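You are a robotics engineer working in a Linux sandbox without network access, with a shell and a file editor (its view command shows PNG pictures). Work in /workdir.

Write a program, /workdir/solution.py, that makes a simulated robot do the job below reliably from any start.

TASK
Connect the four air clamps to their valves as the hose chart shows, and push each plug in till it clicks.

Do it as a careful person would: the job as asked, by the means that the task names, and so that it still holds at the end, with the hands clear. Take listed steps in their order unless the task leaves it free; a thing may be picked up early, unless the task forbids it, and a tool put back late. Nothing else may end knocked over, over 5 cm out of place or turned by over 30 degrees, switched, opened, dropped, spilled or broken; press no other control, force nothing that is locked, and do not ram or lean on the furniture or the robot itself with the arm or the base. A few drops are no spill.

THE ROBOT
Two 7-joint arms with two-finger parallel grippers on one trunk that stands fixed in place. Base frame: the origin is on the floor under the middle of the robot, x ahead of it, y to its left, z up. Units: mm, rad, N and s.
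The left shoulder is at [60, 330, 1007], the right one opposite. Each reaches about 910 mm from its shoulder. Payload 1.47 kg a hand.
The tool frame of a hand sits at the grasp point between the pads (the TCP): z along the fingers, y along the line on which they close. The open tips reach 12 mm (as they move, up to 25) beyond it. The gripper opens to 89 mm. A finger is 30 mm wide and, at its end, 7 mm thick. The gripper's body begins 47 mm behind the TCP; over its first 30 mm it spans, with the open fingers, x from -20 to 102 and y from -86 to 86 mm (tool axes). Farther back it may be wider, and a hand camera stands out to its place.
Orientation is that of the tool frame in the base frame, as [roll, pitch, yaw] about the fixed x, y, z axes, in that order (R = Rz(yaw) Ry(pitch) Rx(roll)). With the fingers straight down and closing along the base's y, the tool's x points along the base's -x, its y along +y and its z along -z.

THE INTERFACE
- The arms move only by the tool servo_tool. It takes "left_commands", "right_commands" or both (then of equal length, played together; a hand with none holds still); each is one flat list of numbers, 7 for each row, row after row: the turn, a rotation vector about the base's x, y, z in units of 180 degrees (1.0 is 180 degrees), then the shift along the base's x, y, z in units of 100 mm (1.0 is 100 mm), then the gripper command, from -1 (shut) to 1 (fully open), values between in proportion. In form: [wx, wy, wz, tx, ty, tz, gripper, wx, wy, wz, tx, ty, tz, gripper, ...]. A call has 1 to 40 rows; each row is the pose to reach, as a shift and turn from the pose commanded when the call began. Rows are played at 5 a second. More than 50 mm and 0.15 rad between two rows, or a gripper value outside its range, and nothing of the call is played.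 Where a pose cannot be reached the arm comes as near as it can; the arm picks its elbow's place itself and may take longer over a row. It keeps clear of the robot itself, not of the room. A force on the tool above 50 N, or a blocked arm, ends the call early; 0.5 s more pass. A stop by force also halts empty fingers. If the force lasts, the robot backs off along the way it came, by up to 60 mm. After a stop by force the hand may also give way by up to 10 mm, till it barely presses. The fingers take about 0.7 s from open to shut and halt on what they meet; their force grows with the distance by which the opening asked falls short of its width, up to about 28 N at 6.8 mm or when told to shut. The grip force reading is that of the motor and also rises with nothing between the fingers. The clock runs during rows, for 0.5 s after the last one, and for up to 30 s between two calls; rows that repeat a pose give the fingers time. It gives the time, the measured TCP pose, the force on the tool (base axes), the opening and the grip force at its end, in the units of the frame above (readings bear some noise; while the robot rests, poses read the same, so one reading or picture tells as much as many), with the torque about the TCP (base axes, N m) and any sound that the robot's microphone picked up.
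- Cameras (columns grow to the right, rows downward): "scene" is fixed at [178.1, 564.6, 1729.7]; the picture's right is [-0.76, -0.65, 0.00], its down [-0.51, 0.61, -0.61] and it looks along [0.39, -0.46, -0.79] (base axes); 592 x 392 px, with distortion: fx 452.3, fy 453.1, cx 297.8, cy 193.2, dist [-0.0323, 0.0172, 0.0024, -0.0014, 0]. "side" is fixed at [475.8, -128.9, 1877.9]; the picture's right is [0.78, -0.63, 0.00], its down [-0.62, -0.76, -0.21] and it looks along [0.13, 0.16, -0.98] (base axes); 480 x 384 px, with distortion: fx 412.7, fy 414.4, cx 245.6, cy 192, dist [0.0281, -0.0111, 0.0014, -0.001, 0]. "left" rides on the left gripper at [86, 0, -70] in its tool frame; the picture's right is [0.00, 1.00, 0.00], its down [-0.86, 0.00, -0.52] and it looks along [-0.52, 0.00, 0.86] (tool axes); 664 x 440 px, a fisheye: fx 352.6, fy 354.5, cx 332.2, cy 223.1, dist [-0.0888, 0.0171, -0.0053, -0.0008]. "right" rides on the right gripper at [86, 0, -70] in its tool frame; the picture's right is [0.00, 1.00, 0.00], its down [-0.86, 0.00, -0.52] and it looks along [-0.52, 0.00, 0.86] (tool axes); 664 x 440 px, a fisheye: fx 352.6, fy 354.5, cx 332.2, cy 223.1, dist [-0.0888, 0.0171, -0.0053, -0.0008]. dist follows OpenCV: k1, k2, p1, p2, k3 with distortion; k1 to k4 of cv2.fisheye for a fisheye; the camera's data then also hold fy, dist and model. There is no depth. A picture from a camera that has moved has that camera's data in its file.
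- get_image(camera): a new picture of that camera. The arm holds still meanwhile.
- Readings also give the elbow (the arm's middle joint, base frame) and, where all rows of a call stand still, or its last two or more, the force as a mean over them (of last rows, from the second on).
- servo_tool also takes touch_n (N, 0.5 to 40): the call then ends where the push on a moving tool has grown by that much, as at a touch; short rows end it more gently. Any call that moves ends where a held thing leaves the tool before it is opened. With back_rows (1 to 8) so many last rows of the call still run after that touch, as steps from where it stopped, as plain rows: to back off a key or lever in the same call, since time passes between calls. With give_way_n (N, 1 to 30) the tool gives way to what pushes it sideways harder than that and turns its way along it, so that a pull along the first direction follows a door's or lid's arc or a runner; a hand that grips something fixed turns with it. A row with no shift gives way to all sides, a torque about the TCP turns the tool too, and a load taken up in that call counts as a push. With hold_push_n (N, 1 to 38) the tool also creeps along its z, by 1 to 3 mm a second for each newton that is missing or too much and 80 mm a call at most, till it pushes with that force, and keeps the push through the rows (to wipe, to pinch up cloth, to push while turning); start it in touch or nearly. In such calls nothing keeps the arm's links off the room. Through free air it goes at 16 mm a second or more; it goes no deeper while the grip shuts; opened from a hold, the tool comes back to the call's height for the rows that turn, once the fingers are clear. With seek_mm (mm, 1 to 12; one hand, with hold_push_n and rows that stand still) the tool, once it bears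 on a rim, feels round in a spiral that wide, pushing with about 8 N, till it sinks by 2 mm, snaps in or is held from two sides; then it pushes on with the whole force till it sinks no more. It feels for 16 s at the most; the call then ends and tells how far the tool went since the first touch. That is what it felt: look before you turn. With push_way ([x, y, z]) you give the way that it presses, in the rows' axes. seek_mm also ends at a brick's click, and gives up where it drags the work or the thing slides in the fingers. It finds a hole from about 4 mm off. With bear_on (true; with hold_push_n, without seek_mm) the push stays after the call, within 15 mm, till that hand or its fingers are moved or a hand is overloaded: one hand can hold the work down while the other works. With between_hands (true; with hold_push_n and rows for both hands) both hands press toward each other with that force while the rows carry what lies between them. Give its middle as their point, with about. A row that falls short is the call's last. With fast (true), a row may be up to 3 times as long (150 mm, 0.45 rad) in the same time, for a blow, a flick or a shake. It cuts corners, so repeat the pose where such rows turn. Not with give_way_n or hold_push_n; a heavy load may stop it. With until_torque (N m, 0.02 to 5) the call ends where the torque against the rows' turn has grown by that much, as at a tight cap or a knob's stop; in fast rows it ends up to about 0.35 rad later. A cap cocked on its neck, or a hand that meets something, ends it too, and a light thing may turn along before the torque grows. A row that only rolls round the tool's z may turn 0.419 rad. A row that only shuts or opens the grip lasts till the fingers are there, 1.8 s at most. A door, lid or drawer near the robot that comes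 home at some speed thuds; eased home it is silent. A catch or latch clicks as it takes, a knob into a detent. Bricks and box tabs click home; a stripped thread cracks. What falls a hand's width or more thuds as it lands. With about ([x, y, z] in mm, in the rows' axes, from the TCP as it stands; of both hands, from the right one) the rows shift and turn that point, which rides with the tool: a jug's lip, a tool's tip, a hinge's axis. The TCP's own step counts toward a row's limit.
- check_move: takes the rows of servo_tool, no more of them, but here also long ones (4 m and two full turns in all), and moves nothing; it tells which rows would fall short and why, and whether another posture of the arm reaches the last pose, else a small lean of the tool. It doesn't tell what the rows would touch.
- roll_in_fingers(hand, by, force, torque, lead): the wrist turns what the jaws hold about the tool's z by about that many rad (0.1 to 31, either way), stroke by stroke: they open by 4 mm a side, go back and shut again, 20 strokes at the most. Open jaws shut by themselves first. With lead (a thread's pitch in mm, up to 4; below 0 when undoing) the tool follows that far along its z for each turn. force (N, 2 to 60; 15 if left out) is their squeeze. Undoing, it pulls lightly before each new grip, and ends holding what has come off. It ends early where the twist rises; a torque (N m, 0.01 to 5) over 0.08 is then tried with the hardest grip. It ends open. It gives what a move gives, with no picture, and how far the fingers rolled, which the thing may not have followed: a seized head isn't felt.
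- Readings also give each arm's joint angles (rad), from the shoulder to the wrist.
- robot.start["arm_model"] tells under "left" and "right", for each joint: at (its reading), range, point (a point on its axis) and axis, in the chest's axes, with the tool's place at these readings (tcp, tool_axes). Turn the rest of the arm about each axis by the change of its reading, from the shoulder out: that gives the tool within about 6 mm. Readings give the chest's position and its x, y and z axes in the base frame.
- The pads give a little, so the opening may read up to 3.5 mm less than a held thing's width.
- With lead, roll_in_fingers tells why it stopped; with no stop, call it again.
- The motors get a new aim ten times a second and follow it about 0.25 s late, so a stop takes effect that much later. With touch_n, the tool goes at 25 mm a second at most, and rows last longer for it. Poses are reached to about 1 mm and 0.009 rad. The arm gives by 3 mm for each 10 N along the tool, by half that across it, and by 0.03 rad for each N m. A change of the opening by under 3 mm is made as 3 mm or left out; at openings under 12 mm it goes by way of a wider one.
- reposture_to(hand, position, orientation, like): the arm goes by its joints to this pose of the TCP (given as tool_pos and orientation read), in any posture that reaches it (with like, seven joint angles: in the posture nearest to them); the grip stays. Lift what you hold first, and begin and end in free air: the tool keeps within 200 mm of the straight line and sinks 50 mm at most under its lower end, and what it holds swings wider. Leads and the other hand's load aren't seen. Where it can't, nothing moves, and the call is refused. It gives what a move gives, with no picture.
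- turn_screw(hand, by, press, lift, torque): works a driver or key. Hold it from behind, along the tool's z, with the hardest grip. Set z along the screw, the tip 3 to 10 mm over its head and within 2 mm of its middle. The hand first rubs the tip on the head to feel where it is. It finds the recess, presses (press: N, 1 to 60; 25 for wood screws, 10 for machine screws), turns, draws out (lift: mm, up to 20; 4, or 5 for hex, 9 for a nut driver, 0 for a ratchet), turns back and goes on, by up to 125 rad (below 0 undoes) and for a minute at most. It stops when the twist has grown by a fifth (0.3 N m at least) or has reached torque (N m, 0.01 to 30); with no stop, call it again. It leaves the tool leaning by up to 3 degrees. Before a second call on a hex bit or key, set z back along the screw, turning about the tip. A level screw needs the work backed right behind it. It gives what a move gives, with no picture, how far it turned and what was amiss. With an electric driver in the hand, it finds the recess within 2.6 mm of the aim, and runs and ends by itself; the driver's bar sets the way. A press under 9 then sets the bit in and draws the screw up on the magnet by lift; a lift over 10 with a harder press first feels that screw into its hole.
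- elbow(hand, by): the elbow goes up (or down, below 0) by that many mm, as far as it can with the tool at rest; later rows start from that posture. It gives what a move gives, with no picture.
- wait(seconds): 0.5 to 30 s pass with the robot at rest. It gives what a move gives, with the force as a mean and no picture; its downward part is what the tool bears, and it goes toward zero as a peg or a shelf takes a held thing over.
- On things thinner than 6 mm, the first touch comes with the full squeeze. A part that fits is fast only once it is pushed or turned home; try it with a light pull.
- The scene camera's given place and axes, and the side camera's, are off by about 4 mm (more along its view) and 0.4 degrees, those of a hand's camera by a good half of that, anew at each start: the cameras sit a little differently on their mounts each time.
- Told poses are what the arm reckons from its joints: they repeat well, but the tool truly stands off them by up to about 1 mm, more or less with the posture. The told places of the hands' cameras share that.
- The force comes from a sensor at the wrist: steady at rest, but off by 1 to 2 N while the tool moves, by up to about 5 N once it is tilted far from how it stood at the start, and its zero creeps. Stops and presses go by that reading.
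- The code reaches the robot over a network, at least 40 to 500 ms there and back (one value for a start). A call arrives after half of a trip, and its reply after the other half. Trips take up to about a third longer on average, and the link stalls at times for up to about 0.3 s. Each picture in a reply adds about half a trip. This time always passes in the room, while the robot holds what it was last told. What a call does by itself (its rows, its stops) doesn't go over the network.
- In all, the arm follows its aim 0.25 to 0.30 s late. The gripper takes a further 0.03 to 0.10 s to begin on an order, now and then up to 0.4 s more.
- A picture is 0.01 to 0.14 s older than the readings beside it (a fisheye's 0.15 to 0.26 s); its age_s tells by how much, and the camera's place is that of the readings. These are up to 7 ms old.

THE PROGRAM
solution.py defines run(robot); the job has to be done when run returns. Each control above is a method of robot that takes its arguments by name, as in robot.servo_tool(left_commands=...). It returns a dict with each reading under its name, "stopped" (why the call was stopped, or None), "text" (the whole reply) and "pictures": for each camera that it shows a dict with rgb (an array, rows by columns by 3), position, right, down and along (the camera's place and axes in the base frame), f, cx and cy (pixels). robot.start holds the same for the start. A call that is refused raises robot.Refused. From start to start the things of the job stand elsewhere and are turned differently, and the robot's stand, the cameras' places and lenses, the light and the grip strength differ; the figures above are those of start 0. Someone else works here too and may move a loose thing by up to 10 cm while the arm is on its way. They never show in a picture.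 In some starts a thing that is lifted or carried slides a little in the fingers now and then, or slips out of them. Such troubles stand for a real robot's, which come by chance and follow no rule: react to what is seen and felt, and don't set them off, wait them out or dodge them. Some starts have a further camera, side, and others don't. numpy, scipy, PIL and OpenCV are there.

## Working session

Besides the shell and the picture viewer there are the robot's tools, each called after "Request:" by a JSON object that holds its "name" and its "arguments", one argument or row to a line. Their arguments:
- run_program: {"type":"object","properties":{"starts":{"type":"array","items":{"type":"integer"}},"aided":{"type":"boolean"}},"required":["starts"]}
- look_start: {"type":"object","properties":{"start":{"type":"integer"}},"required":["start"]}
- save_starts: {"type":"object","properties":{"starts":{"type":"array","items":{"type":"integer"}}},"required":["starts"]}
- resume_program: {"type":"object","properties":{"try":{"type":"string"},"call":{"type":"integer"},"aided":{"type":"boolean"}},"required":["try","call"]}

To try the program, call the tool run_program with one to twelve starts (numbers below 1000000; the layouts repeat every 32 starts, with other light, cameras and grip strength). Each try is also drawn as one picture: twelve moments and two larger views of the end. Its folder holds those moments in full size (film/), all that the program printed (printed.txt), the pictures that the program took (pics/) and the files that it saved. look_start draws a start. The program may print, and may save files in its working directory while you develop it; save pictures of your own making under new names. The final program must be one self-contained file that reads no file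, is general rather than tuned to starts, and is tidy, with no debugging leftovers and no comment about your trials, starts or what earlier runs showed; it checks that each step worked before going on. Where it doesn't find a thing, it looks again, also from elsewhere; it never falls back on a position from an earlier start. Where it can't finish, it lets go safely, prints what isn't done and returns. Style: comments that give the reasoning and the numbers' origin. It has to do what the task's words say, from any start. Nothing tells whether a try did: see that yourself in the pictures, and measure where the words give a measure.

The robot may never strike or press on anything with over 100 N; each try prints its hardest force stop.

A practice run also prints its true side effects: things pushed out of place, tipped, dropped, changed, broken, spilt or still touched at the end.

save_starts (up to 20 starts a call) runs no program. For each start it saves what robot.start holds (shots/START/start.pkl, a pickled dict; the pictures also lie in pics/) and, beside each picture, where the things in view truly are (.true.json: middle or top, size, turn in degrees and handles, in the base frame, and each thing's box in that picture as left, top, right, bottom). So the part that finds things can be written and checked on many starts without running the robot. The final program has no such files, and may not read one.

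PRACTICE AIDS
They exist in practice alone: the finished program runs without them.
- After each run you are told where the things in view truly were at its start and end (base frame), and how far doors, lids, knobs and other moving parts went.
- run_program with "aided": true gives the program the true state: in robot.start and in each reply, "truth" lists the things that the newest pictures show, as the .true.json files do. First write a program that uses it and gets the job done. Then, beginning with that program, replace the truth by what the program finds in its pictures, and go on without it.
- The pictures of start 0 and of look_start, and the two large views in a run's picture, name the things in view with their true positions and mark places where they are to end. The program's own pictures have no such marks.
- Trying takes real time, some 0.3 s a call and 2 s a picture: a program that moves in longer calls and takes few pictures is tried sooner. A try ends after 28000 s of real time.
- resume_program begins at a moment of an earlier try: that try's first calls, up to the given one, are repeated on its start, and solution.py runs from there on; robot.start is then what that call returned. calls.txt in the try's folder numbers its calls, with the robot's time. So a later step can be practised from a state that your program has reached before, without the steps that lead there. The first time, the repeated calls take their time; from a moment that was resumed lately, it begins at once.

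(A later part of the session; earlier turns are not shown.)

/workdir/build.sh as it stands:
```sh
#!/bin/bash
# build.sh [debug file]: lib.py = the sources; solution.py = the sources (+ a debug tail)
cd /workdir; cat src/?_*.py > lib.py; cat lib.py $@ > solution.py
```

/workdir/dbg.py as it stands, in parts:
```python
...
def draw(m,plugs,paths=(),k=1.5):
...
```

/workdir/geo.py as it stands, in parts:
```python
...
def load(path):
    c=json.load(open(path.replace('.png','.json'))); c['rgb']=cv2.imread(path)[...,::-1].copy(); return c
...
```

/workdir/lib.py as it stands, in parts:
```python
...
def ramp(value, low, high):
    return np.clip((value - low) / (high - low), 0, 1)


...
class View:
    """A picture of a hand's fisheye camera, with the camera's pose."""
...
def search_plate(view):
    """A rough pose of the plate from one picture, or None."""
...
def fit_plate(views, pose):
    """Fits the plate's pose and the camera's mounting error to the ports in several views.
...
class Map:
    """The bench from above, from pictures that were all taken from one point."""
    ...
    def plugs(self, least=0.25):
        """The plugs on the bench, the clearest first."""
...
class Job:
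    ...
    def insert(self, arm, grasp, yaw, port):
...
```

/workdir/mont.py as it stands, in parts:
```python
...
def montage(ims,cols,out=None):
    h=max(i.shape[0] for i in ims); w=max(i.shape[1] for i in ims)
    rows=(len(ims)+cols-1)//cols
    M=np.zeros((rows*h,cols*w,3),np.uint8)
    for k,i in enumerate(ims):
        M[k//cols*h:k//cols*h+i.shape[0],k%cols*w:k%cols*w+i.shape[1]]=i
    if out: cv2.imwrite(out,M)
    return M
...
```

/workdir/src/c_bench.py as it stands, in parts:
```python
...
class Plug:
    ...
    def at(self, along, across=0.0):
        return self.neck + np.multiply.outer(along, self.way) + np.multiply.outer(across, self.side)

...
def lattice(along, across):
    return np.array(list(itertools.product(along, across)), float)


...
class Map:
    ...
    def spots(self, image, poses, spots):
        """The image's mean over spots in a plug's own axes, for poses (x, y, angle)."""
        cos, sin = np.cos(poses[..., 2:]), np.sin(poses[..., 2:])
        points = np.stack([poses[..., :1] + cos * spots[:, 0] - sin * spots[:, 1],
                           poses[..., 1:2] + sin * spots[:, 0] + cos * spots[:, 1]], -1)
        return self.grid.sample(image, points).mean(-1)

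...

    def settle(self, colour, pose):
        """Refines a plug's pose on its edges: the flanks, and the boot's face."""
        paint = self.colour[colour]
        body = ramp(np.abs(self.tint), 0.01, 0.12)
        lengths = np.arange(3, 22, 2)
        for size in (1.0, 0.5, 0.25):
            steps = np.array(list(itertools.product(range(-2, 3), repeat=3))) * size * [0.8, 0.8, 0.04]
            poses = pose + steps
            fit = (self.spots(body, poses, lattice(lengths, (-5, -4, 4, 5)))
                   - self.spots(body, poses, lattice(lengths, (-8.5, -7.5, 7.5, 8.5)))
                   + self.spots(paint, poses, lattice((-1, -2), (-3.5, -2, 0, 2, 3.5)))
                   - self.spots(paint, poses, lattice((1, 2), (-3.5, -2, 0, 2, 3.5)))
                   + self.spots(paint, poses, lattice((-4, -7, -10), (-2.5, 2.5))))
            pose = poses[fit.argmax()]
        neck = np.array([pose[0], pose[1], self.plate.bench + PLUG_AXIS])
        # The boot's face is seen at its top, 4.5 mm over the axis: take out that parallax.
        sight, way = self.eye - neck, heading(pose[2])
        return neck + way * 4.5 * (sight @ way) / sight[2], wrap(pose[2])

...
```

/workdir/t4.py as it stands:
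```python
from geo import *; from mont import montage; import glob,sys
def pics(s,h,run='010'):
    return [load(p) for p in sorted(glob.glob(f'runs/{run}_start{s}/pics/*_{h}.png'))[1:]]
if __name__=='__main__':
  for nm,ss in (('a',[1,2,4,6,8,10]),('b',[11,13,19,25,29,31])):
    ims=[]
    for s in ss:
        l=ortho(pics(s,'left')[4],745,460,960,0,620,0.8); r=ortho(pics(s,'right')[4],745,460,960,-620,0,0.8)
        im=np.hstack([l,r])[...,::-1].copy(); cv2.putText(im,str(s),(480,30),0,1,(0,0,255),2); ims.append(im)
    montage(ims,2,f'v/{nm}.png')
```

```bash
cd /workdir && cut -c1-150 runs/011_start4/log.txt | sed -n 24,150p
```

```text
  53.2 #31     repos 0 [ 647.4 -107.1  947.4] F [ 0.1 -0.7  1.1] w 89.0 q [ 0.1  0.5 -0.1  1.7  1.1  1.1 -2.1]   
  54.6 #32     servo 2 [ 647.6 -106.8  904.1] F [ 0.6 -0.4  1.4] w 89.0 q [ 0.1  0.5 -0.   1.7  1.1  1.  -2.2]   
  58.5 #35     servo 2 [ 647.3 -107.7  947.7] F [ 0.  -0.3  1. ] w 89.0 q [ 0.1  0.5 -0.   1.7  1.1  1.1 -2.1]   
  62.9 #36     repos 0 [630.3 -32.1 953.8] F [-0.2  0.1  0.2] w 89.0 q [ 0.8  0.3 -0.3  1.9 -0.2  0.5  0.7]   
  64.3 #37     servo 1 [630.8 -34.4 920.9] F [-0.1  0.2  0.2] w 89.0 q [ 0.8  0.4 -0.3  1.9 -0.2  0.4  0.7]   
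  65.8 #39 < find_plate  = (. . . .) cpu 0.8
  65.8 #39 > connect r ((C4b V2b) (C4y V2y))
  65.8 #39 > survey r
  68.2 #40     servo 1 [630.8 -33.1 954. ] F [-0.4 -0.2  0.2] w 89.0 q [ 0.8  0.3 -0.3  1.9 -0.2  0.5  0.7]   
  72.2 #41     repos 0 [ 689.4 -381.1 1005. ] F [ 0.  -0.2  0.2] w 89.0 q [ 0.1  0.6 -0.3  1.1  0.2  1.5 -1.8]   
  76.5 #44     servo 5 [ 688.8 -322.5  972.3] F [ 0.3 -0.3  1.1] w 89.0 q [-0.2  0.7 -0.1  1.2  0.7  1.5 -1.9]   
  78.0 #46 < survey  = . cpu 0.2
  78.0 #46 plugs (b(834,-281,88|0.96) y(587,-275,104|0.84) b(798,-280,84|0.81) y(624,-264,102|0.81) b(781,-146,80|0.74) y(765,-315,87|0.67) b(817,-154
  78.0 #46 < hoses . (b(834,-281,88|0.96) b(798,-280,84|0.81) b(781,-146,80|0.74) b(817,-154,80|0.66)) = ((b(834,-281,88|0.96) b(798,-280,84|0.81)) (b
  78.0 #46 < hoses . (y(587,-275,104|0.84) y(624,-264,102|0.81) y(765,-315,87|0.67) y(727,-312,92|0.58)) = ((y(587,-275,104|0.84) y(624,-264,102|0.81)
  78.0 #46 < choose r . ((C4b V2b) (C4y V2y)) = ((C4y V2y) y(587,-275,104|0.84) y(624,-264,102|0.81) (y(765,-315,87|0.67) y(727,-312,92|0.58))) cpu 1.
  78.0 #46 > bring r . y(587,-275,104|0.84) C4y None
  78.0 #46 > pick r G[y(587,-275,104|0.84) 30] 1.24
  81.5 #47     repos 0 [ 594.5 -305.9  944.5] F [0.4 0.  0.4] w 89.0 q [-0.2  0.6 -0.1  1.4  0.9  1.8 -2.3]   
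  83.5 #48     servo 4 [ 594.6 -305.1  822.1] F [ 0.2 -0.2  1.1] w 89.0 q [-0.2  0.8 -0.1  1.5  0.9  1.6 -2.5]   
  85.0 #50 plugs (y(586,-274,112|0.77) y(622,-264,108|0.74))
  87.3 #51     servo 3 [ 586.9 -275.   774. ] F [ 0.5 -0.6  1.3] w 25.6 q [-0.2  1.  -0.1  1.4  0.9  1.6 -2.5]   
  90.0 #52     servo 8 [ 586.7 -275.1  765.6] F [ 0.6 -0.2  1.8] w 25.6 q [-0.2  1.  -0.1  1.4  0.9  1.6 -2.6] stopped in row 8 (right hand): the forc
  91.4 #53     servo 1 [ 586.3 -276.   767. ] F [ 0.7 -0.4  1. ] w 25.6 q [-0.2  1.  -0.1  1.4  0.9  1.6 -2.6]   
  93.0 #54     servo 2 [ 586.  -275.9  766.7] F [ 0.6 -0.5  1.1] w 12.8 q [-0.2  1.  -0.1  1.4  0.9  1.6 -2.6]   
  93.0 #54 < pick  = (G[y(586,-274,112|0.77) 30] 1.10) cpu 0.1
  93.0 #54 > insert r G[y(586,-274,112|0.77) 30] 1.10 C4y
 101.8 #57     servo 27 [ 604.8 -156.5  849.6] F [-0.5 -0.5 -0.1] w 12.8 q [ 0.6  0.3 -0.3  2.2 -0.7  0.2 -2.1]   
 103.3 #59 > seat r G[y(586,-274,112|0.77) 30] [ 625.6 -158.7  793.9] 3.05
 106.1 #60     servo 1 [ 605.1 -156.9  832.8] F [-0.2 -0.1 -0.1] w 12.8 q [ 0.6  0.3 -0.3  2.2 -0.7  0.2 -2.1]   
 108.2 #61     servo 1 [ 605.  -157.1  829.6] F [-0.1 -0.6 -0.1] w 12.8 q [ 0.6  0.4 -0.3  2.2 -0.7  0.1 -2. ]   
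 110.5 #62     servo 11 [ 605.  -156.3  826.7] F [-0.1  0.3  1.4] w 12.8 q [ 0.6  0.4 -0.3  2.2 -0.7  0.1 -2. ] stopped in row 7 (right hand): the for
 110.5 #62 ! seat the nipple went in by 0.9 mm only
 110.5 #62 ! insert the nipple went in by 0.9 mm only
 110.5 #62 ! bring the nipple went in by 0.9 mm only
 110.5 #62 > recover r the nipple went in by 0.9 mm only
 112.1 #63     servo 2 [ 604.6 -157.4  826.9] F [-0.2 -0.3  0. ] w 25.6 q [ 0.6  0.4 -0.3  2.2 -0.7  0.1 -2. ]   
 114.0 #64     servo 4 [ 603.8 -157.5  953.3] F [-0.1  0.   0.1] w 25.6 q [ 0.5  0.1 -0.2  2.2 -0.5  0.5 -2.3]   
 114.0 #64 > survey r
 116.4 #65     repos 0 [ 689.3 -380.5 1004.4] F [ 0.3 -0.8  0. ] w 25.6 q [ 0.1  0.6 -0.4  1.1  0.3  1.5 -1.8]   
 118.5 #66     servo 2 [ 689.  -381.  1004.2] F [ 0.1 -0.2  0.1] w 88.3 q [ 0.1  0.6 -0.4  1.1  0.3  1.5 -1.8]   
 122.8 #69     servo 5 [ 688.8 -322.2  973.3] F [0.  0.  0.9] w 88.3 q [-0.1  0.7 -0.1  1.2  0.8  1.5 -2. ]   
 124.3 #71 < survey  = . cpu 0.1
 124.3 #71 plugs (b(834,-280,87|0.93) y(662,-214,-107|0.87) b(798,-279,85|0.77) b(781,-145,82|0.66) y(765,-315,88|0.66) b(817,-155,80|0.60) y(727,-312
 124.3 #71 < hoses . (b(834,-280,87|0.93) b(798,-279,85|0.77) b(781,-145,82|0.66) b(817,-155,80|0.60)) = ((b(834,-280,87|0.93) b(798,-279,85|0.77)) (b
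 124.3 #71 < hoses . (y(662,-214,-107|0.87) y(765,-315,88|0.66) y(727,-312,90|0.60) y(662,-185,105|0.53)) = ((y(765,-315,88|0.66) y(727,-312,90|0.60))
 124.3 #71 < choose r . ((C4b V2b) (C4y V2y)) = ((C4b V2b) b(817,-155,80|0.60) b(781,-145,82|0.66) (b(834,-280,87|0.93) b(798,-279,85|0.77))) cpu 1.0
 124.3 #71 > bring r . b(817,-155,80|0.60) C4b None
 124.3 #71 < staging_spots r . b(817,-155,80|0.60) C4b None = (b(589,-281,60|0.00) b(669,-301,60|0.00) b(549,-281,60|0.00) b(629,-321,60|0.00)) cpu 0.
 124.3 #71 < plan_tow r . b(817,-155,80|0.60) C4b None = (([ 810.1 -187.7  770.2] R) (([ 810.1 -187.7  847.2] R) ([ 775.2 -199.9  847.6] R) ([ 740.3 -
 124.3 #71 > tow r ([ 810.1 -187.7  770.2] R) (([ 810.1 -187.7  847.2] R) ([ 775.2 -199.9  847.6] R) ([ 740.3 -212.1  848.1] R) ([ 705.4 -224.3  848.5
 128.1 #72     repos 0 [ 780.4 -193.2  952.1] F [ 0.1 -0.1  0.5] w 88.3 q [ 0.   0.9  0.   0.9  0.6  1.2 -1.5]   
 130.1 #73     servo 4 [ 809.2 -187.4  830.3] F [ 0.1 -0.4  0.7] w 19.8 q [ 0.   1.2  0.1  0.7  0.6  1.1 -1.5]   
 131.7 #74     servo 2 [ 811.3 -188.4  777.7] F [ 0.4 -0.4  0.8] w 19.8 q [ 0.   1.3  0.1  0.7  0.6  1.1 -1.6]   
 134.4 #75     servo 9 [ 809.7 -188.   769.4] F [ 0.3 -0.4  1.6] w 20.5 q [ 0.   1.3  0.1  0.7  0.6  1.  -1.6] stopped in row 9 (right hand): the forc
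 135.7 #76     servo 1 [ 809.8 -187.9  770.7] F [ 0.  -0.4  0.8] w 19.8 q [ 0.   1.3  0.1  0.7  0.6  1.1 -1.6]   
 137.3 #77     servo 2 [ 809.8 -187.8  770.7] F [ 0.2 -0.6  0.9] w 2.9 q [ 0.   1.3  0.1  0.7  0.6  1.1 -1.6]   
 142.9 #78     servo 22 [ 572.6 -309.6  772.6] F [ 0.4 -0.2  0.7] w 2.9 q [-0.2  0.4  0.1  2.2  1.1  0.6 -2.1]   
 144.5 #79     servo 2 [ 572.6 -309.8  772.6] F [0.2 0.  0.9] w 22.1 q [-0.2  0.4  0.1  2.2  1.1  0.6 -2.1]   
 144.5 #79 < bring  = False cpu 0.2
 144.5 #79 > survey r
 146.6 #80     servo 5 [ 572.4 -310.6  952.6] F [ 0.1 -0.7  0.6] w 22.1 q [-0.2  0.   0.1  2.2  0.8  0.9 -1.7]   
 149.0 #81     repos 0 [ 689.2 -381.3 1004.3] F [-0.1 -0.1 -0.1] w 22.1 q [ 0.1  0.6 -0.3  1.1  0.2  1.5 -1.8]   
 151.1 #82     servo 2 [ 689.  -381.1 1004.1] F [ 0.3 -0.4  0. ] w 89.0 q [ 0.1  0.6 -0.3  1.1  0.2  1.5 -1.8]   
 155.3 #85     servo 5 [ 689.5 -322.8  972.4] F [ 0.5 -0.8  0.6] w 89.0 q [-0.2  0.7 -0.1  1.2  0.7  1.5 -2. ]   
 156.8 #87 < survey  = . cpu 0.1
 156.8 #87 plugs (y(661,-213,-107|0.88) b(835,-280,90|0.84) b(568,-275,99|0.80) b(797,-279,89|0.74) b(757,-144,77|0.73) y(765,-314,89|0.70) y(726,-312
 156.8 #87 < hoses . (b(835,-280,90|0.84) b(568,-275,99|0.80) b(797,-279,89|0.74) b(757,-144,77|0.73)) = ((b(835,-280,90|0.84) b(797,-279,89|0.74)) (b
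 156.8 #87 < hoses . (y(661,-213,-107|0.88) y(765,-314,89|0.70) y(726,-312,93|0.70) y(662,-185,103|0.53)) = ((y(765,-314,89|0.70) y(726,-312,93|0.70))
 156.8 #87 < choose r . ((C4b V2b) (C4y V2y)) = ((C4y V2y) y(726,-312,93|0.70) y(765,-314,89|0.70) (y(661,-213,-107|0.88) y(662,-185,103|0.53))) cpu 0
 156.8 #87 > bring r . y(726,-312,93|0.70) C4y None
 156.8 #87 < staging_spots r . y(726,-312,93|0.70) C4y None = (y(629,-381,0|0.00) y(589,-381,0|0.00) y(629,-261,90|0.00) y(669,-261,60|0.00)) cpu 0.2
 156.8 #87 < plan_tow r . y(726,-312,93|0.70) C4y None = (([ 724.9 -337.7  769.7] R) (([ 724.9 -337.7  846.7] R) ([ 714.6 -344.2  847.2] R) ([ 704.1 -
 156.8 #87 > tow r ([ 724.9 -337.7  769.7] R) (([ 724.9 -337.7  846.7] R) ([ 714.6 -344.2  847.2] R) ([ 704.1 -351.   847.6] R) ([ 693.5 -358.2  848. 
 160.3 #88     repos 0 [ 724.9 -336.9  954.7] F [0.3 0.2 0.2] w 89.0 q [-0.   0.8 -0.2  1.   0.5  1.5 -1.8]   
 162.2 #89     servo 4 [ 724.4 -338.2  830.8] F [ 0.3 -0.3  1.1] w 19.8 q [-0.   0.9 -0.2  1.2  0.5  1.2 -1.9]   
 163.7 #90     servo 2 [ 724.9 -338.4  775.6] F [ 0.6 -0.4  0.6] w 19.8 q [-0.   0.9 -0.1  1.2  0.5  1.1 -1.9]   
 166.4 #91     servo 8 [ 725.5 -337.5  769.2] F [-0.3 -0.1  1.3] w 19.8 q [-0.   0.9 -0.1  1.2  0.5  1.1 -1.9] stopped in row 8 (right hand): the forc
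 167.6 #92     servo 1 [ 724.5 -337.9  770.3] F [ 0.3 -0.5  0.6] w 19.8 q [-0.   0.9 -0.1  1.2  0.5  1.1 -1.9]   
 169.2 #93     servo 2 [ 724.5 -338.1  769.9] F [ 0.6 -0.4  0.4] w 3.2 q [-0.   0.9 -0.1  1.2  0.5  1.1 -1.9]   
 174.7 #94     servo 22 [ 602.7 -380.8  772.7] F [-0.4 -0.3 -0.3] w 3.2 q [ 0.3  0.5 -0.4  2.2  0.8  0.2 -0.7]   
 176.5 #95     servo 2 [ 602.9 -380.8  772.7] F [-0.1 -0.2  0. ] w 22.1 q [ 0.3  0.5 -0.4  2.2  0.8  0.2 -0.7]   
 176.5 #95 < bring  = False cpu 0.3
 176.5 #95 > survey r
 178.5 #96     servo 5 [ 602.4 -380.8  954.8] F [-0.1 -0.2  0.1] w 22.1 q [ 0.6  0.1 -0.7  2.1  0.1  0.6 -0.2]   
 181.5 #97     repos 0 [ 689.1 -380.9 1004.1] F [ 0.1 -0.1  0.3] w 22.1 q [ 0.1  0.6 -0.3  1.1  0.3  1.5 -1.8]   
 183.6 #98     servo 2 [ 688.9 -380.9 1004.4] F [ 0.2 -0.2  0.3] w 89.0 q [ 0.1  0.6 -0.3  1.1  0.3  1.5 -1.8]   
 187.9 #101     servo 5 [ 689.1 -322.7  972.2] F [ 0.3 -0.2  0.9] w 89.0 q [-0.1  0.7 -0.1  1.2  0.7  1.5 -2. ]   
 189.4 #103 < survey  = . cpu 0.1
 189.4 #103 plugs (y(662,-214,-107|0.92) b(834,-281,87|0.89) b(568,-275,103|0.84) y(636,-369,11|0.80) b(797,-279,90|0.76) b(757,-144,75|0.69) y(682,-3
 189.4 #103 < hoses . (b(834,-281,87|0.89) b(568,-275,103|0.84) b(797,-279,90|0.76) b(757,-144,75|0.69)) = ((b(834,-281,87|0.89) b(797,-279,90|0.76)) 
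 189.4 #103 < hoses . (y(662,-214,-107|0.92) y(636,-369,11|0.80) y(682,-372,45|0.68) y(663,-185,101|0.54)) = ((y(636,-369,11|0.80) y(682,-372,45|0.68)
 189.4 #103 < choose r . ((C4b V2b) (C4y V2y)) = ((C4y V2y) y(682,-372,45|0.68) y(636,-369,11|0.80) (y(662,-214,-107|0.92) y(663,-185,101|0.54))) cpu 
 189.4 #103 > bring r . y(682,-372,45|0.68) C4y None
 189.4 #103 > pick r G[y(682,-372,45|0.68) 30] 2.27
 194.3 #104     repos 0 [ 658.8 -394.   945.9] F [ 0.  -0.5  0.7] w 89.0 q [-0.   0.3 -0.4  2.   1.5  1.  -2.1]   
 196.4 #105     servo 4 [ 658.8 -393.8  822. ] F [0.4 0.  1.2] w 89.0 q [-0.1  0.6 -0.3  2.   1.7  1.  -2.4]   
 197.9 #107 plugs (y(638,-369,9|0.66) y(682,-371,48|0.66))
 200.8 #108     servo 3 [ 681.4 -372.5  773.5] F [ 0.3 -0.2  0.9] w 25.6 q [-0.1  0.7 -0.3  1.8  1.7  1.1 -2.4]   
 203.5 #109     servo 8 [ 680.8 -372.4  765.9] F [ 0.3 -0.7  1.5] w 25.6 q [-0.1  0.8 -0.3  1.8  1.7  1.  -2.5] stopped in row 8 (right hand): the for
 205.5 #110     servo 1 [ 681.1 -371.6  766.2] F [-0.2 -0.5  0.8] w 25.6 q [-0.1  0.8 -0.3  1.8  1.7  1.  -2.5]   
 207.4 #111     servo 2 [ 680.6 -372.2  766.1] F [-0.1 -0.3  1. ] w 12.8 q [-0.1  0.8 -0.3  1.8  1.7  1.  -2.5]   
 207.4 #111 < pick  = (G[y(682,-371,48|0.66) 30] 2.22) cpu 0.1
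 207.4 #111 > insert r G[y(682,-371,48|0.66) 30] 2.22 C4y
 216.7 #114     servo 30 [ 605.4 -156.7  849.8] F [ 0.   0.1 -0.1] w 11.2 q [ 0.8  0.3 -0.5  2.2 -0.4  0.2 -2.3]   
 218.2 #116 > seat r G[y(682,-371,48|0.66) 30] [ 625.6 -158.7  793.9] 3.05
 220.2 #117     servo 1 [ 605.  -157.2  831.7] F [-0.1  0.   0.2] w 11.2 q [ 0.8  0.4 -0.5  2.2 -0.4  0.1 -2.3]   
 221.4 #118     servo 1 [ 605.  -157.1  830.8] F [-0.2 -0.3  0.3] w 11.2 q [ 0.8  0.4 -0.5  2.2 -0.4  0.1 -2.3]   
 224.4 #119     servo 12 [ 604.5 -156.3  822.8] F [ 0.4 -0.3  1. ] w 11.2 q [ 0.8  0.4 -0.5  2.2 -0.4  0.1 -2.3] stopped in row 10 (right hand): the f
 224.4 #119 < seat  = [-0.2 -0.3  0.3] cpu 0.0
 224.4 #119 > push_home r G[y(682,-371,48|0.66) 30] [-0.2 -0.3  0.3]
 226.0 #120     servo 2 [ 604.5 -156.4  822.8] F [-0.2 -0.3  0.1] w 19.2 q [ 0.8  0.4 -0.5  2.2 -0.4  0.1 -2.3]   
 227.3 #121     servo 1 [ 611.  -156.9  826.1] F [ 0.  -0.3  0.4] w 19.2 q [ 0.8  0.4 -0.5  2.2 -0.4  0.1 -2.3]   
 228.9 #122     servo 2 [ 610.9 -157.2  825.8] F [-0.3 -0.4  0.3] w 0.0 q [ 0.8  0.4 -0.5  2.2 -0.4  0.1 -2.3]   
 228.9 #122 ! push_home the plug did not stay in the port
 228.9 #122 ! insert the plug did not stay in the port
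 228.9 #122 ! bring the plug did not stay in the port
 228.9 #122 > recover r the plug did not stay in the port
 230.6 #123     servo 2 [ 610.8 -157.2  825.7] F [-0.2 -0.4  0. ] w 25.9 q [ 0.8  0.4 -0.5  2.2 -0.4  0.1 -2.3]   
 232.5 #124     servo 4 [ 610.3 -157.4  953.6] F [-0.2 -0.3  0. ] w 25.9 q [ 0.8  0.1 -0.4  2.1 -0.4  0.4 -2.4]   
 232.5 #124 > survey r
 234.8 #125     repos 0 [ 688.9 -381.2 1004.7] F [-0.2  0.1  0.4] w 25.9 q [ 0.1  0.6 -0.3  1.1  0.3  1.5 -1.8]   
 236.9 #126     servo 2 [ 688.7 -381.  1003.8] F [0.2 0.  0.4] w 89.0 q [ 0.1  0.6 -0.3  1.1  0.3  1.5 -1.8]   
 241.3 #129     servo 5 [ 689.7 -322.7  972.8] F [ 0.5 -0.6  0.6] w 89.0 q [-0.2  0.7 -0.1  1.2  0.7  1.5 -2. ]   
 242.8 #131 < survey  = . cpu 0.1
 242.8 #131 plugs (y(662,-214,-107|0.86) b(835,-280,90|0.84) y(634,-306,-7|0.77) b(569,-275,108|0.76) b(797,-279,90|0.75) b(757,-144,76|0.68) y(745,-5
 242.8 #131 < hoses . (b(835,-280,90|0.84) b(569,-275,108|0.76) b(797,-279,90|0.75) b(757,-144,76|0.68)) = ((b(835,-280,90|0.84) b(797,-279,90|0.75)) 
```

```bash
cd /workdir/runs/011_start4 && ls pics/*png | tr '\n' ' '; python3 - <<'E'
import cv2,glob,sys
sys.path.insert(0,'/workdir'); from mont import montage
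ims=[]
for n in (56,59,113,116):
    f=glob.glob('pics/%03d_right.png'%n)[0]; im=cv2.imread(f)[120:400,192:472]; ims.append(cv2.resize(im,None,fx=1.75,fy=1.75,interpolation=cv2.INTER_CUBIC))
for f in sorted(glob.glob('c_*.jpg'))[:4]: ims.append(cv2.imread(f))
montage(ims,4,'/workdir/v/a.png')
montage([cv2.imread(f) for f in sorted(glob.glob('m_*.jpg'))[:6]],3,'/workdir/v/b.jpg')
E
```

```text
pics/000_left.png pics/000_right.png pics/000_scene.png pics/000_side.png pics/005_left.png pics/010_left.png pics/016_left.png pics/025_left.png pics/032_right.png pics/037_right.png pics/043_right.png pics/050_right.png pics/055_right.png pics/059_right.png pics/064_right.png pics/071_right.png pics/076_right.png pics/088_right.png pics/091_right.png pics/108_right.png pics/111_right.png pics/127_right.png pics/131_right.png pics/135_right.png pics/142_right.png pics/146_right.png pics/159_right.png pics/163_right.png pics/178_right.png pics/181_right.png pics/185_right.png pics/192_right.png pics/196_right.png Traceback (most recent call last):
  File "<stdin>", line 5, in <module>
IndexError: list index out of range
```

View /workdir/v/a.png

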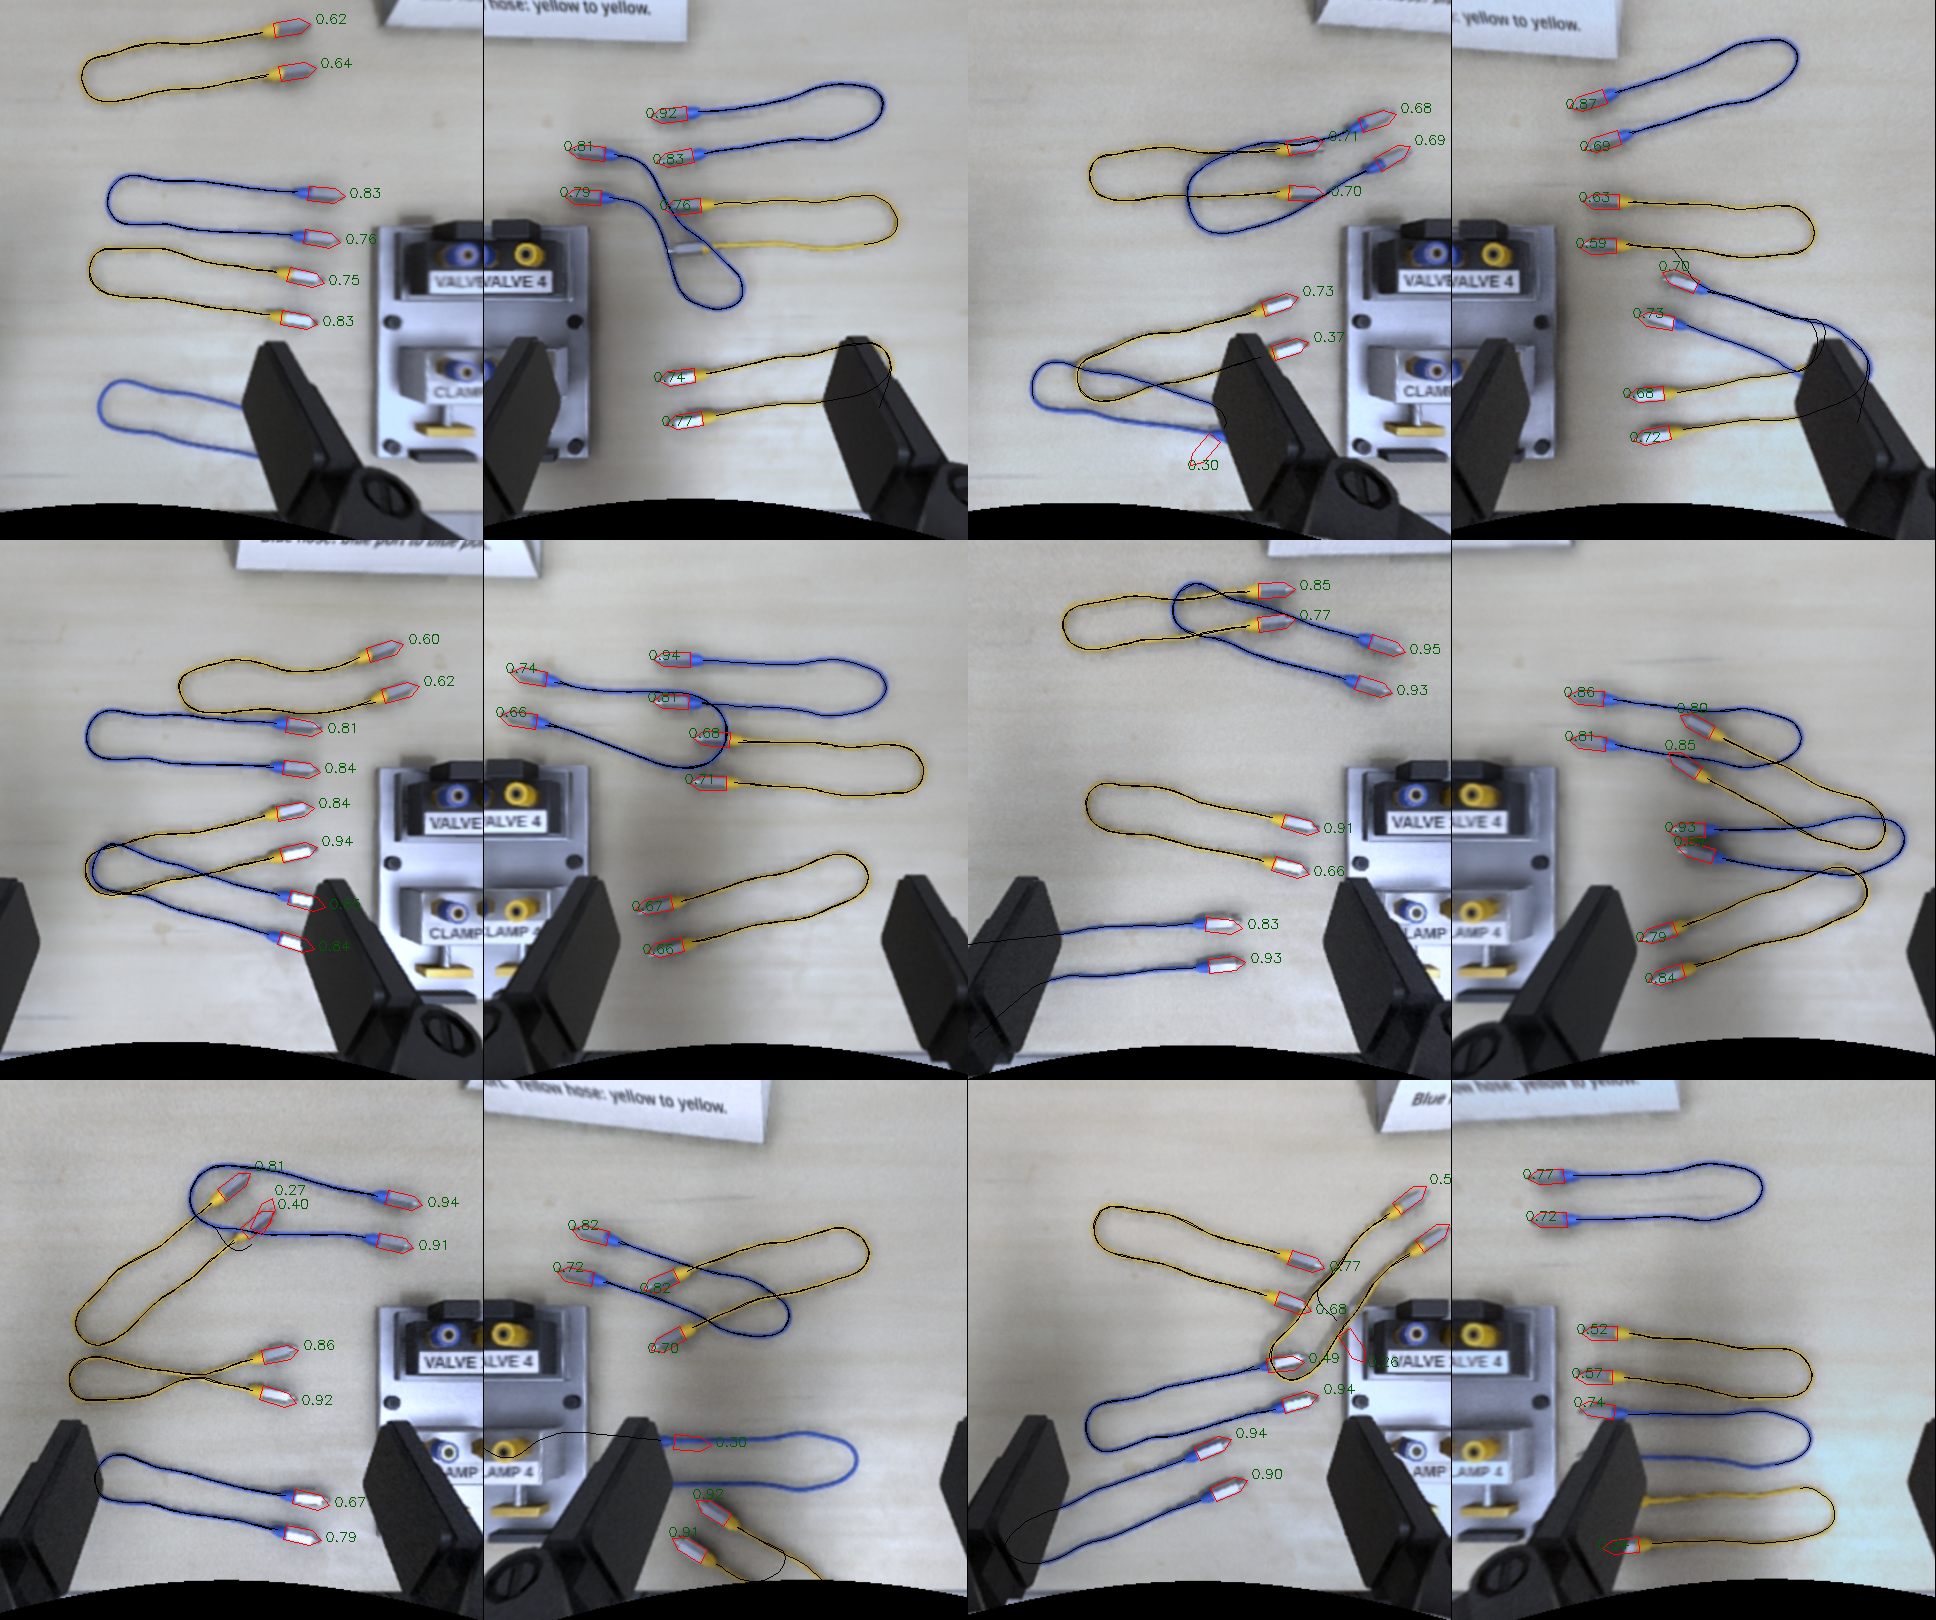

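View /workdir/v/b.jpg

```text
The path /workdir/v/b.jpg does not exist. Please provide a valid path.
```

```bash
cd /workdir/runs/011_start4 && python3 - <<'E'
import cv2,glob,sys
sys.path.insert(0,'/workdir'); from mont import montage
ims=[]
for n in (64,71,76,127,131,135):
    f=glob.glob('pics/%03d_right.png'%n)[0]; im=cv2.imread(f)[140:380,212:452]; ims.append(cv2.resize(im,None,fx=2,fy=2,interpolation=cv2.INTER_CUBIC))
montage(ims,3,'/workdir/v/a.png')
E
sed -n 1,12p calls.txt; cut -c1-120 log.txt | sed -n 1,12p
```

```text
1 2.5 s reposture_to
2 4.7 s reposture_to
3 6.2 s wait
4 6.7 s get_image
5 9.2 s reposture_to
6 10.6 s servo_tool
7 12.2 s wait
8 12.7 s get_image
9 14.4 s servo_tool
10 16.3 s reposture_to
11 17.7 s servo_tool
12 19.1 s wait
   0.0 #0 > park r
   2.5 #1     repos 0 [ 379.5 -520.1 1080.1] F [0.1 0.1 0.3] w 89.0 q [ 0.1 -0.4 -0.5  2.1 -0.2  1.5 -1.9]   
   2.5 #1 > find_plate l
   4.7 #2     repos 0 [ 578.6   72.7 1001.8] F [-0.3  0.1 -0.2] w 89.0 q [ 0.5  0.4 -0.1  1.4  0.2  1.4 -2.8]   
   9.2 #5     repos 0 [633.4  50.5 950.2] F [-0.2 -0.1 -0.1] w 89.0 q [ 0.3  0.5 -0.   1.5  0.7  1.1 -2.9]   
  10.6 #6     servo 1 [634.3  51.2 925.4] F [-0.2  0.2  0.2] w 89.0 q [ 0.3  0.5 -0.   1.5  0.7  1.1 -2.9]   
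  14.4 #9     servo 1 [633.8  51.2 950. ] F [-0.1  0.2  0. ] w 89.0 q [ 0.3  0.5 -0.   1.5  0.7  1.1 -2.9]   
  16.3 #10     repos 0 [651.9  89.6 942.1] F [-0.3  0.2  0.2] w 89.0 q [ 0.1  0.5 -0.   1.7  1.2  1.2 -2.2]   
  17.7 #11     servo 1 [651.   89.  905.2] F [-0.2  0.3  0.1] w 89.0 q [ 0.1  0.6  0.   1.7  1.3  1.1 -2.3]   
  21.1 #14     servo 1 [651.2  88.5 940.1] F [-0.6 -0.1  0.3] w 89.0 q [ 0.1  0.5  0.   1.7  1.2  1.2 -2.3]   
  23.8 #15     repos 0 [ 590.1  447.  1194.8] F [ 0.  -0.1  0.1] w 89.0 q [ 0.   0.  -0.3  1.5  0.   1.3 -2.3]   
  28.1 #16     repos 0 [ 559.5  116.7 1194.3] F [ 0.1 -0.1  0. ] w 89.0 q [0.3 0.  0.1 1.5 0.  1.3 0.5]   
```

View /workdir/v/a.png

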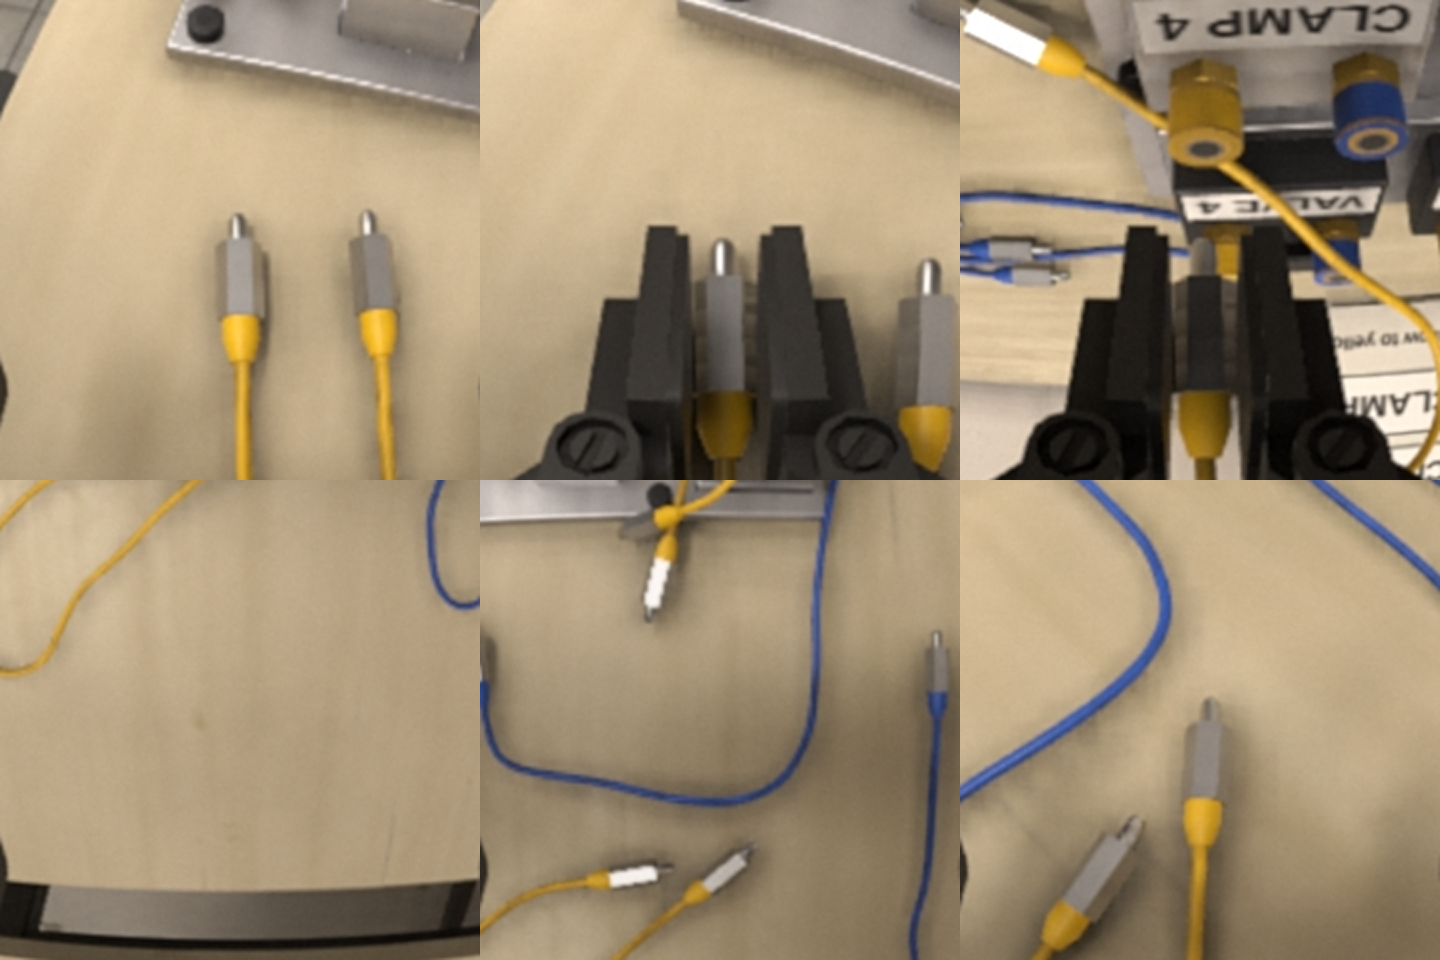

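```bash
cd /workdir && cat > rr.py <<'E'
# offline helpers for runs
import glob,json,re,numpy as np,cv2
from geo import load
import lib
from lib import *
np.set_printoptions(precision=2,suppress=True,linewidth=170)
def files(run): return [f for f in sorted(glob.glob(f'runs/{run}/pics/*.png'),key=lambda f:int(f.split('/')[-1].split('_')[0])) if '/000_' not in f]
def bycall(run):
    c=[int(l.split()[0]) for l in open(f'runs/{run}/calls.txt') if 'get_image' in l]
    return dict(zip(c,files(run)))
def calib(run,h):
    V=[View(load(f)) for f in files(run) if h in f][:4]
    pl,m,n=fit_plate(V,search_plate(V[0])); return pl,m
E
cat > t10.py <<'E'
from rr import *; from dbg import draw; from mont import montage
run='011_start4'; B=bycall(run); pl,m=calib(run,'right'); ims=[]
for c,n in ((50,(587,-275)),(107,(682,-372))):
    M=Map([View(load(B[c]),m)],pl,(n[0]-70,n[0]+70),(n[1]-70,n[1]+70),0.5); P=M.plugs(); print([(p.neck,np.degrees(p.angle)) for p in P])
    ims.append(draw(M,P,k=3.4)); c2=np.sign(M.tint)*np.sqrt(abs(M.tint)); ims.append(cv2.resize(cv2.applyColorMap(np.uint8(np.clip(128+c2*150,0,255)),cv2.COLORMAP_TURBO)[::-1,::-1],None,fx=1.7,fy=1.7))
montage(ims,4,'v/a.png')
ims=[cv2.resize(cv2.imread(B[c])[140:380,212:452],None,fx=2,fy=2,interpolation=cv2.INTER_CUBIC) for c in (113,116)]+[cv2.resize(cv2.imread(f'runs/{run}/m_0071.jpg'),None,fx=.7,fy=.7)]
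montage(ims,3,'v/b.png')
E
python3 t10.py
```

```text
[(array([ 585.82, -273.63,  746.4 ]), np.float64(111.72677005051054)), (array([ 622.37, -263.97,  746.4 ]), np.float64(108.86198107485643))]
[(array([ 637.55, -369.4 ,  746.4 ]), np.float64(9.16732472209318)), (array([ 682.47, -370.74,  746.4 ]), np.float64(48.128454790989146))]
```

View /workdir/v/a.png

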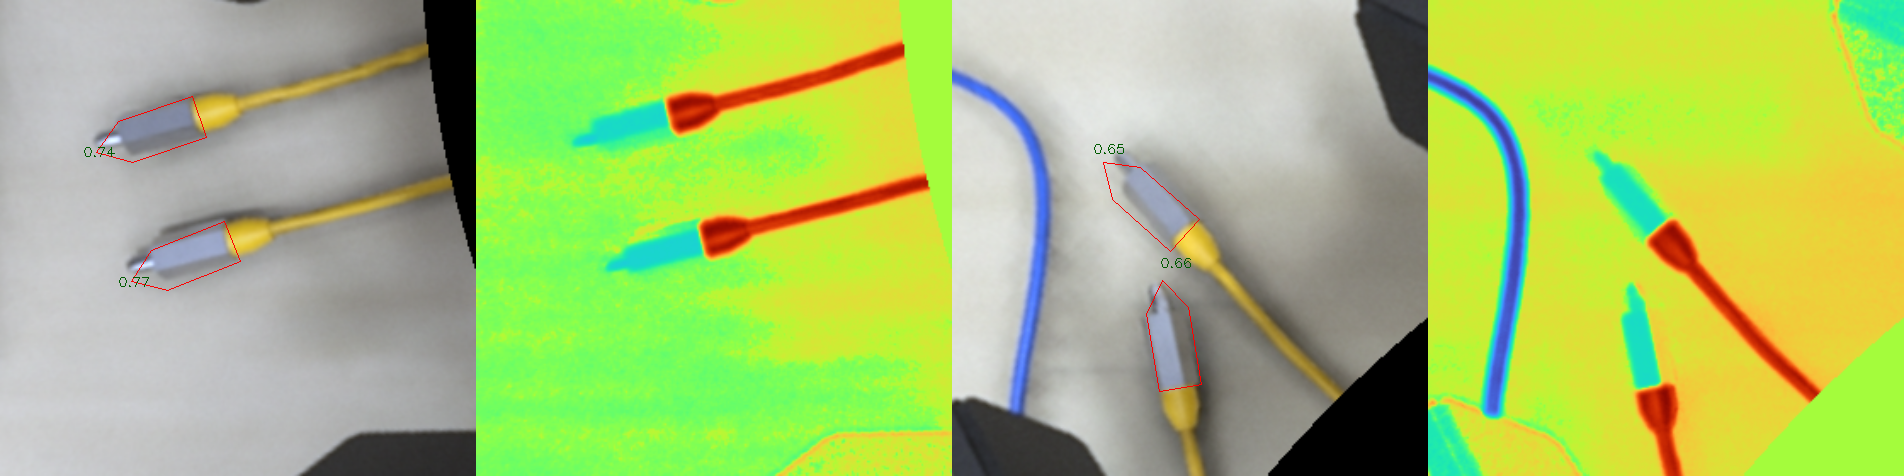

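View /workdir/v/b.png

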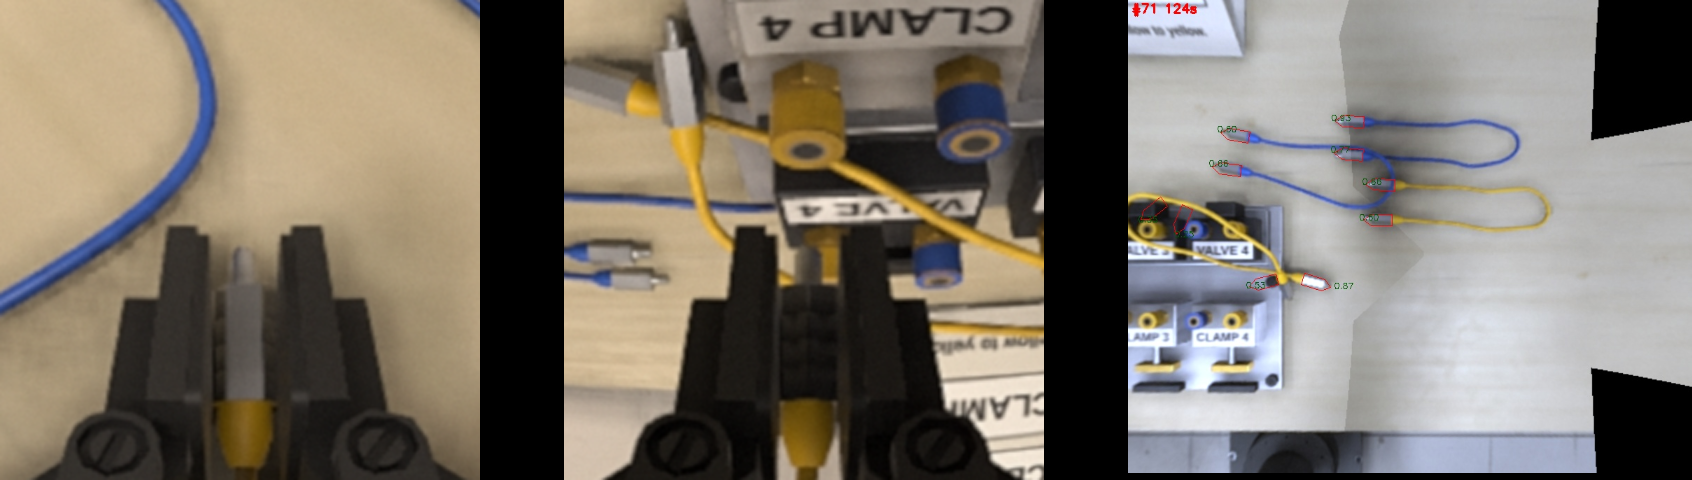

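```bash
cd /workdir && python3 - <<'E'
p='src/c_bench.py'; s=open(p).read()
a=s.index('    def settle('); b=s.index('        neck = np.array([pose[0]')
s=s[:a]+'''    def settle(self, colour, pose):
        """Refines a plug's pose: centred across it, and along it on the boot's face."""
        paint = self.colour[colour]
        # Other hoses are left out, so that one beside the plug doesn't draw the fit.
        steel = ramp(-self.tint, 0.02, 0.09) * (1 - np.maximum(*self.colour.values()))
        hexagon, boot = np.arange(4, 23, 2), np.arange(-10, -1, 2)
        for size in (1.0, 0.5, 0.25, 0.12):
            poses = pose + np.array(list(itertools.product(range(-2, 3), repeat=3))) * size * [0.8, 0.8, 0.05]
            fit = (self.spots(paint, poses, lattice(np.arange(-2.5, 0, 0.5), range(-3, 4)))
                   - self.spots(paint, poses, lattice(np.arange(0.5, 3, 0.5), range(-3, 4))))
            for across in range(9):
                weight = 0.5 * np.cos(across * np.pi / 11)
                fit += weight * (1.5 * self.spots(steel, poses, lattice(hexagon, (-across, across)))
                                 + 0.7 * self.spots(paint, poses, lattice(boot, (-0.8 * across, 0.8 * across)))
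                                 + 0.3 * self.spots(steel, poses, lattice((26, 28), (-0.5 * across, 0.5 * across))))
            pose = poses[fit.argmax()]
'''+s[b:]
open(p,'w').write(s)
E
./build.sh; cat > t11.py <<'E'
from rr import *; import time
from t4 import pics
run='011_start4'; B=bycall(run); pl,m=calib(run,'right')
for c,n in ((50,(587,-275)),(107,(682,-372))):
    t=time.time(); M=Map([View(load(B[c]),m)],pl,(n[0]-70,n[0]+70),(n[1]-70,n[1]+70),0.5); P=M.plugs(); print([(p.at(10),round(np.degrees(p.angle),1)) for p in P],time.time()-t)
for cs in ((43,46),(100,103)):
    t=time.time(); M=Map([View(load(B[c]),m) for c in cs],pl,(450,960),(-640,-20)); P=M.plugs(); print([(p.at(10)[:2],round(np.degrees(p.angle),1)) for p in P],time.time()-t)
E
python3 t11.py; echo truth 620,-254 583,-263 104deg 820,-144 783,-135
```

```text
[(array([ 583.89, -263.85,  746.4 ]), np.float64(105.6)), (array([ 620.58, -254.2 ,  746.4 ]), np.float64(105.3))] 0.061807870864868164
[(array([ 646.84, -366.08,  746.4 ]), np.float64(12.9)), (array([ 690.65, -365.02,  746.4 ]), np.float64(40.5))] 0.06736183166503906
[(array([ 834.68, -270.76]), np.float64(88.5)), (array([ 583.78, -265.39]), np.float64(106.7)), (array([ 798.12, -269.85]), np.float64(88.4)), (array([ 783.45, -136.2 ]), np.float64(75.2)), (array([ 620.13, -255.11]), np.float64(106.0)), (array([ 765.87, -305.12]), np.float64(86.3)), (array([ 820.28, -145.26]), np.float64(74.1)), (array([ 728.54, -302.11]), np.float64(87.0))] 0.2372279167175293
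[(array([ 834.94, -270.96]), np.float64(88.1)), (array([ 659.11, -223.04]), np.float64(-104.3)), (array([ 645.28, -367.34]), np.float64(11.5)), (array([ 565.5, -266.1]), np.float64(104.9)), (array([ 797.34, -269.76]), np.float64(88.1)), (array([ 760.65, -135.08]), np.float64(68.4)), (array([ 689.46, -365.99]), np.float64(39.4)), (array([ 662.04, -175.03]), np.float64(89.9)), (array([736.19, -77.71]), np.float64(-128.0)), (array([737.23, -38.36]), np.float64(-115.4))] 0.29120492935180664
truth 620,-254 583,-263 104deg 820,-144 783,-135
```

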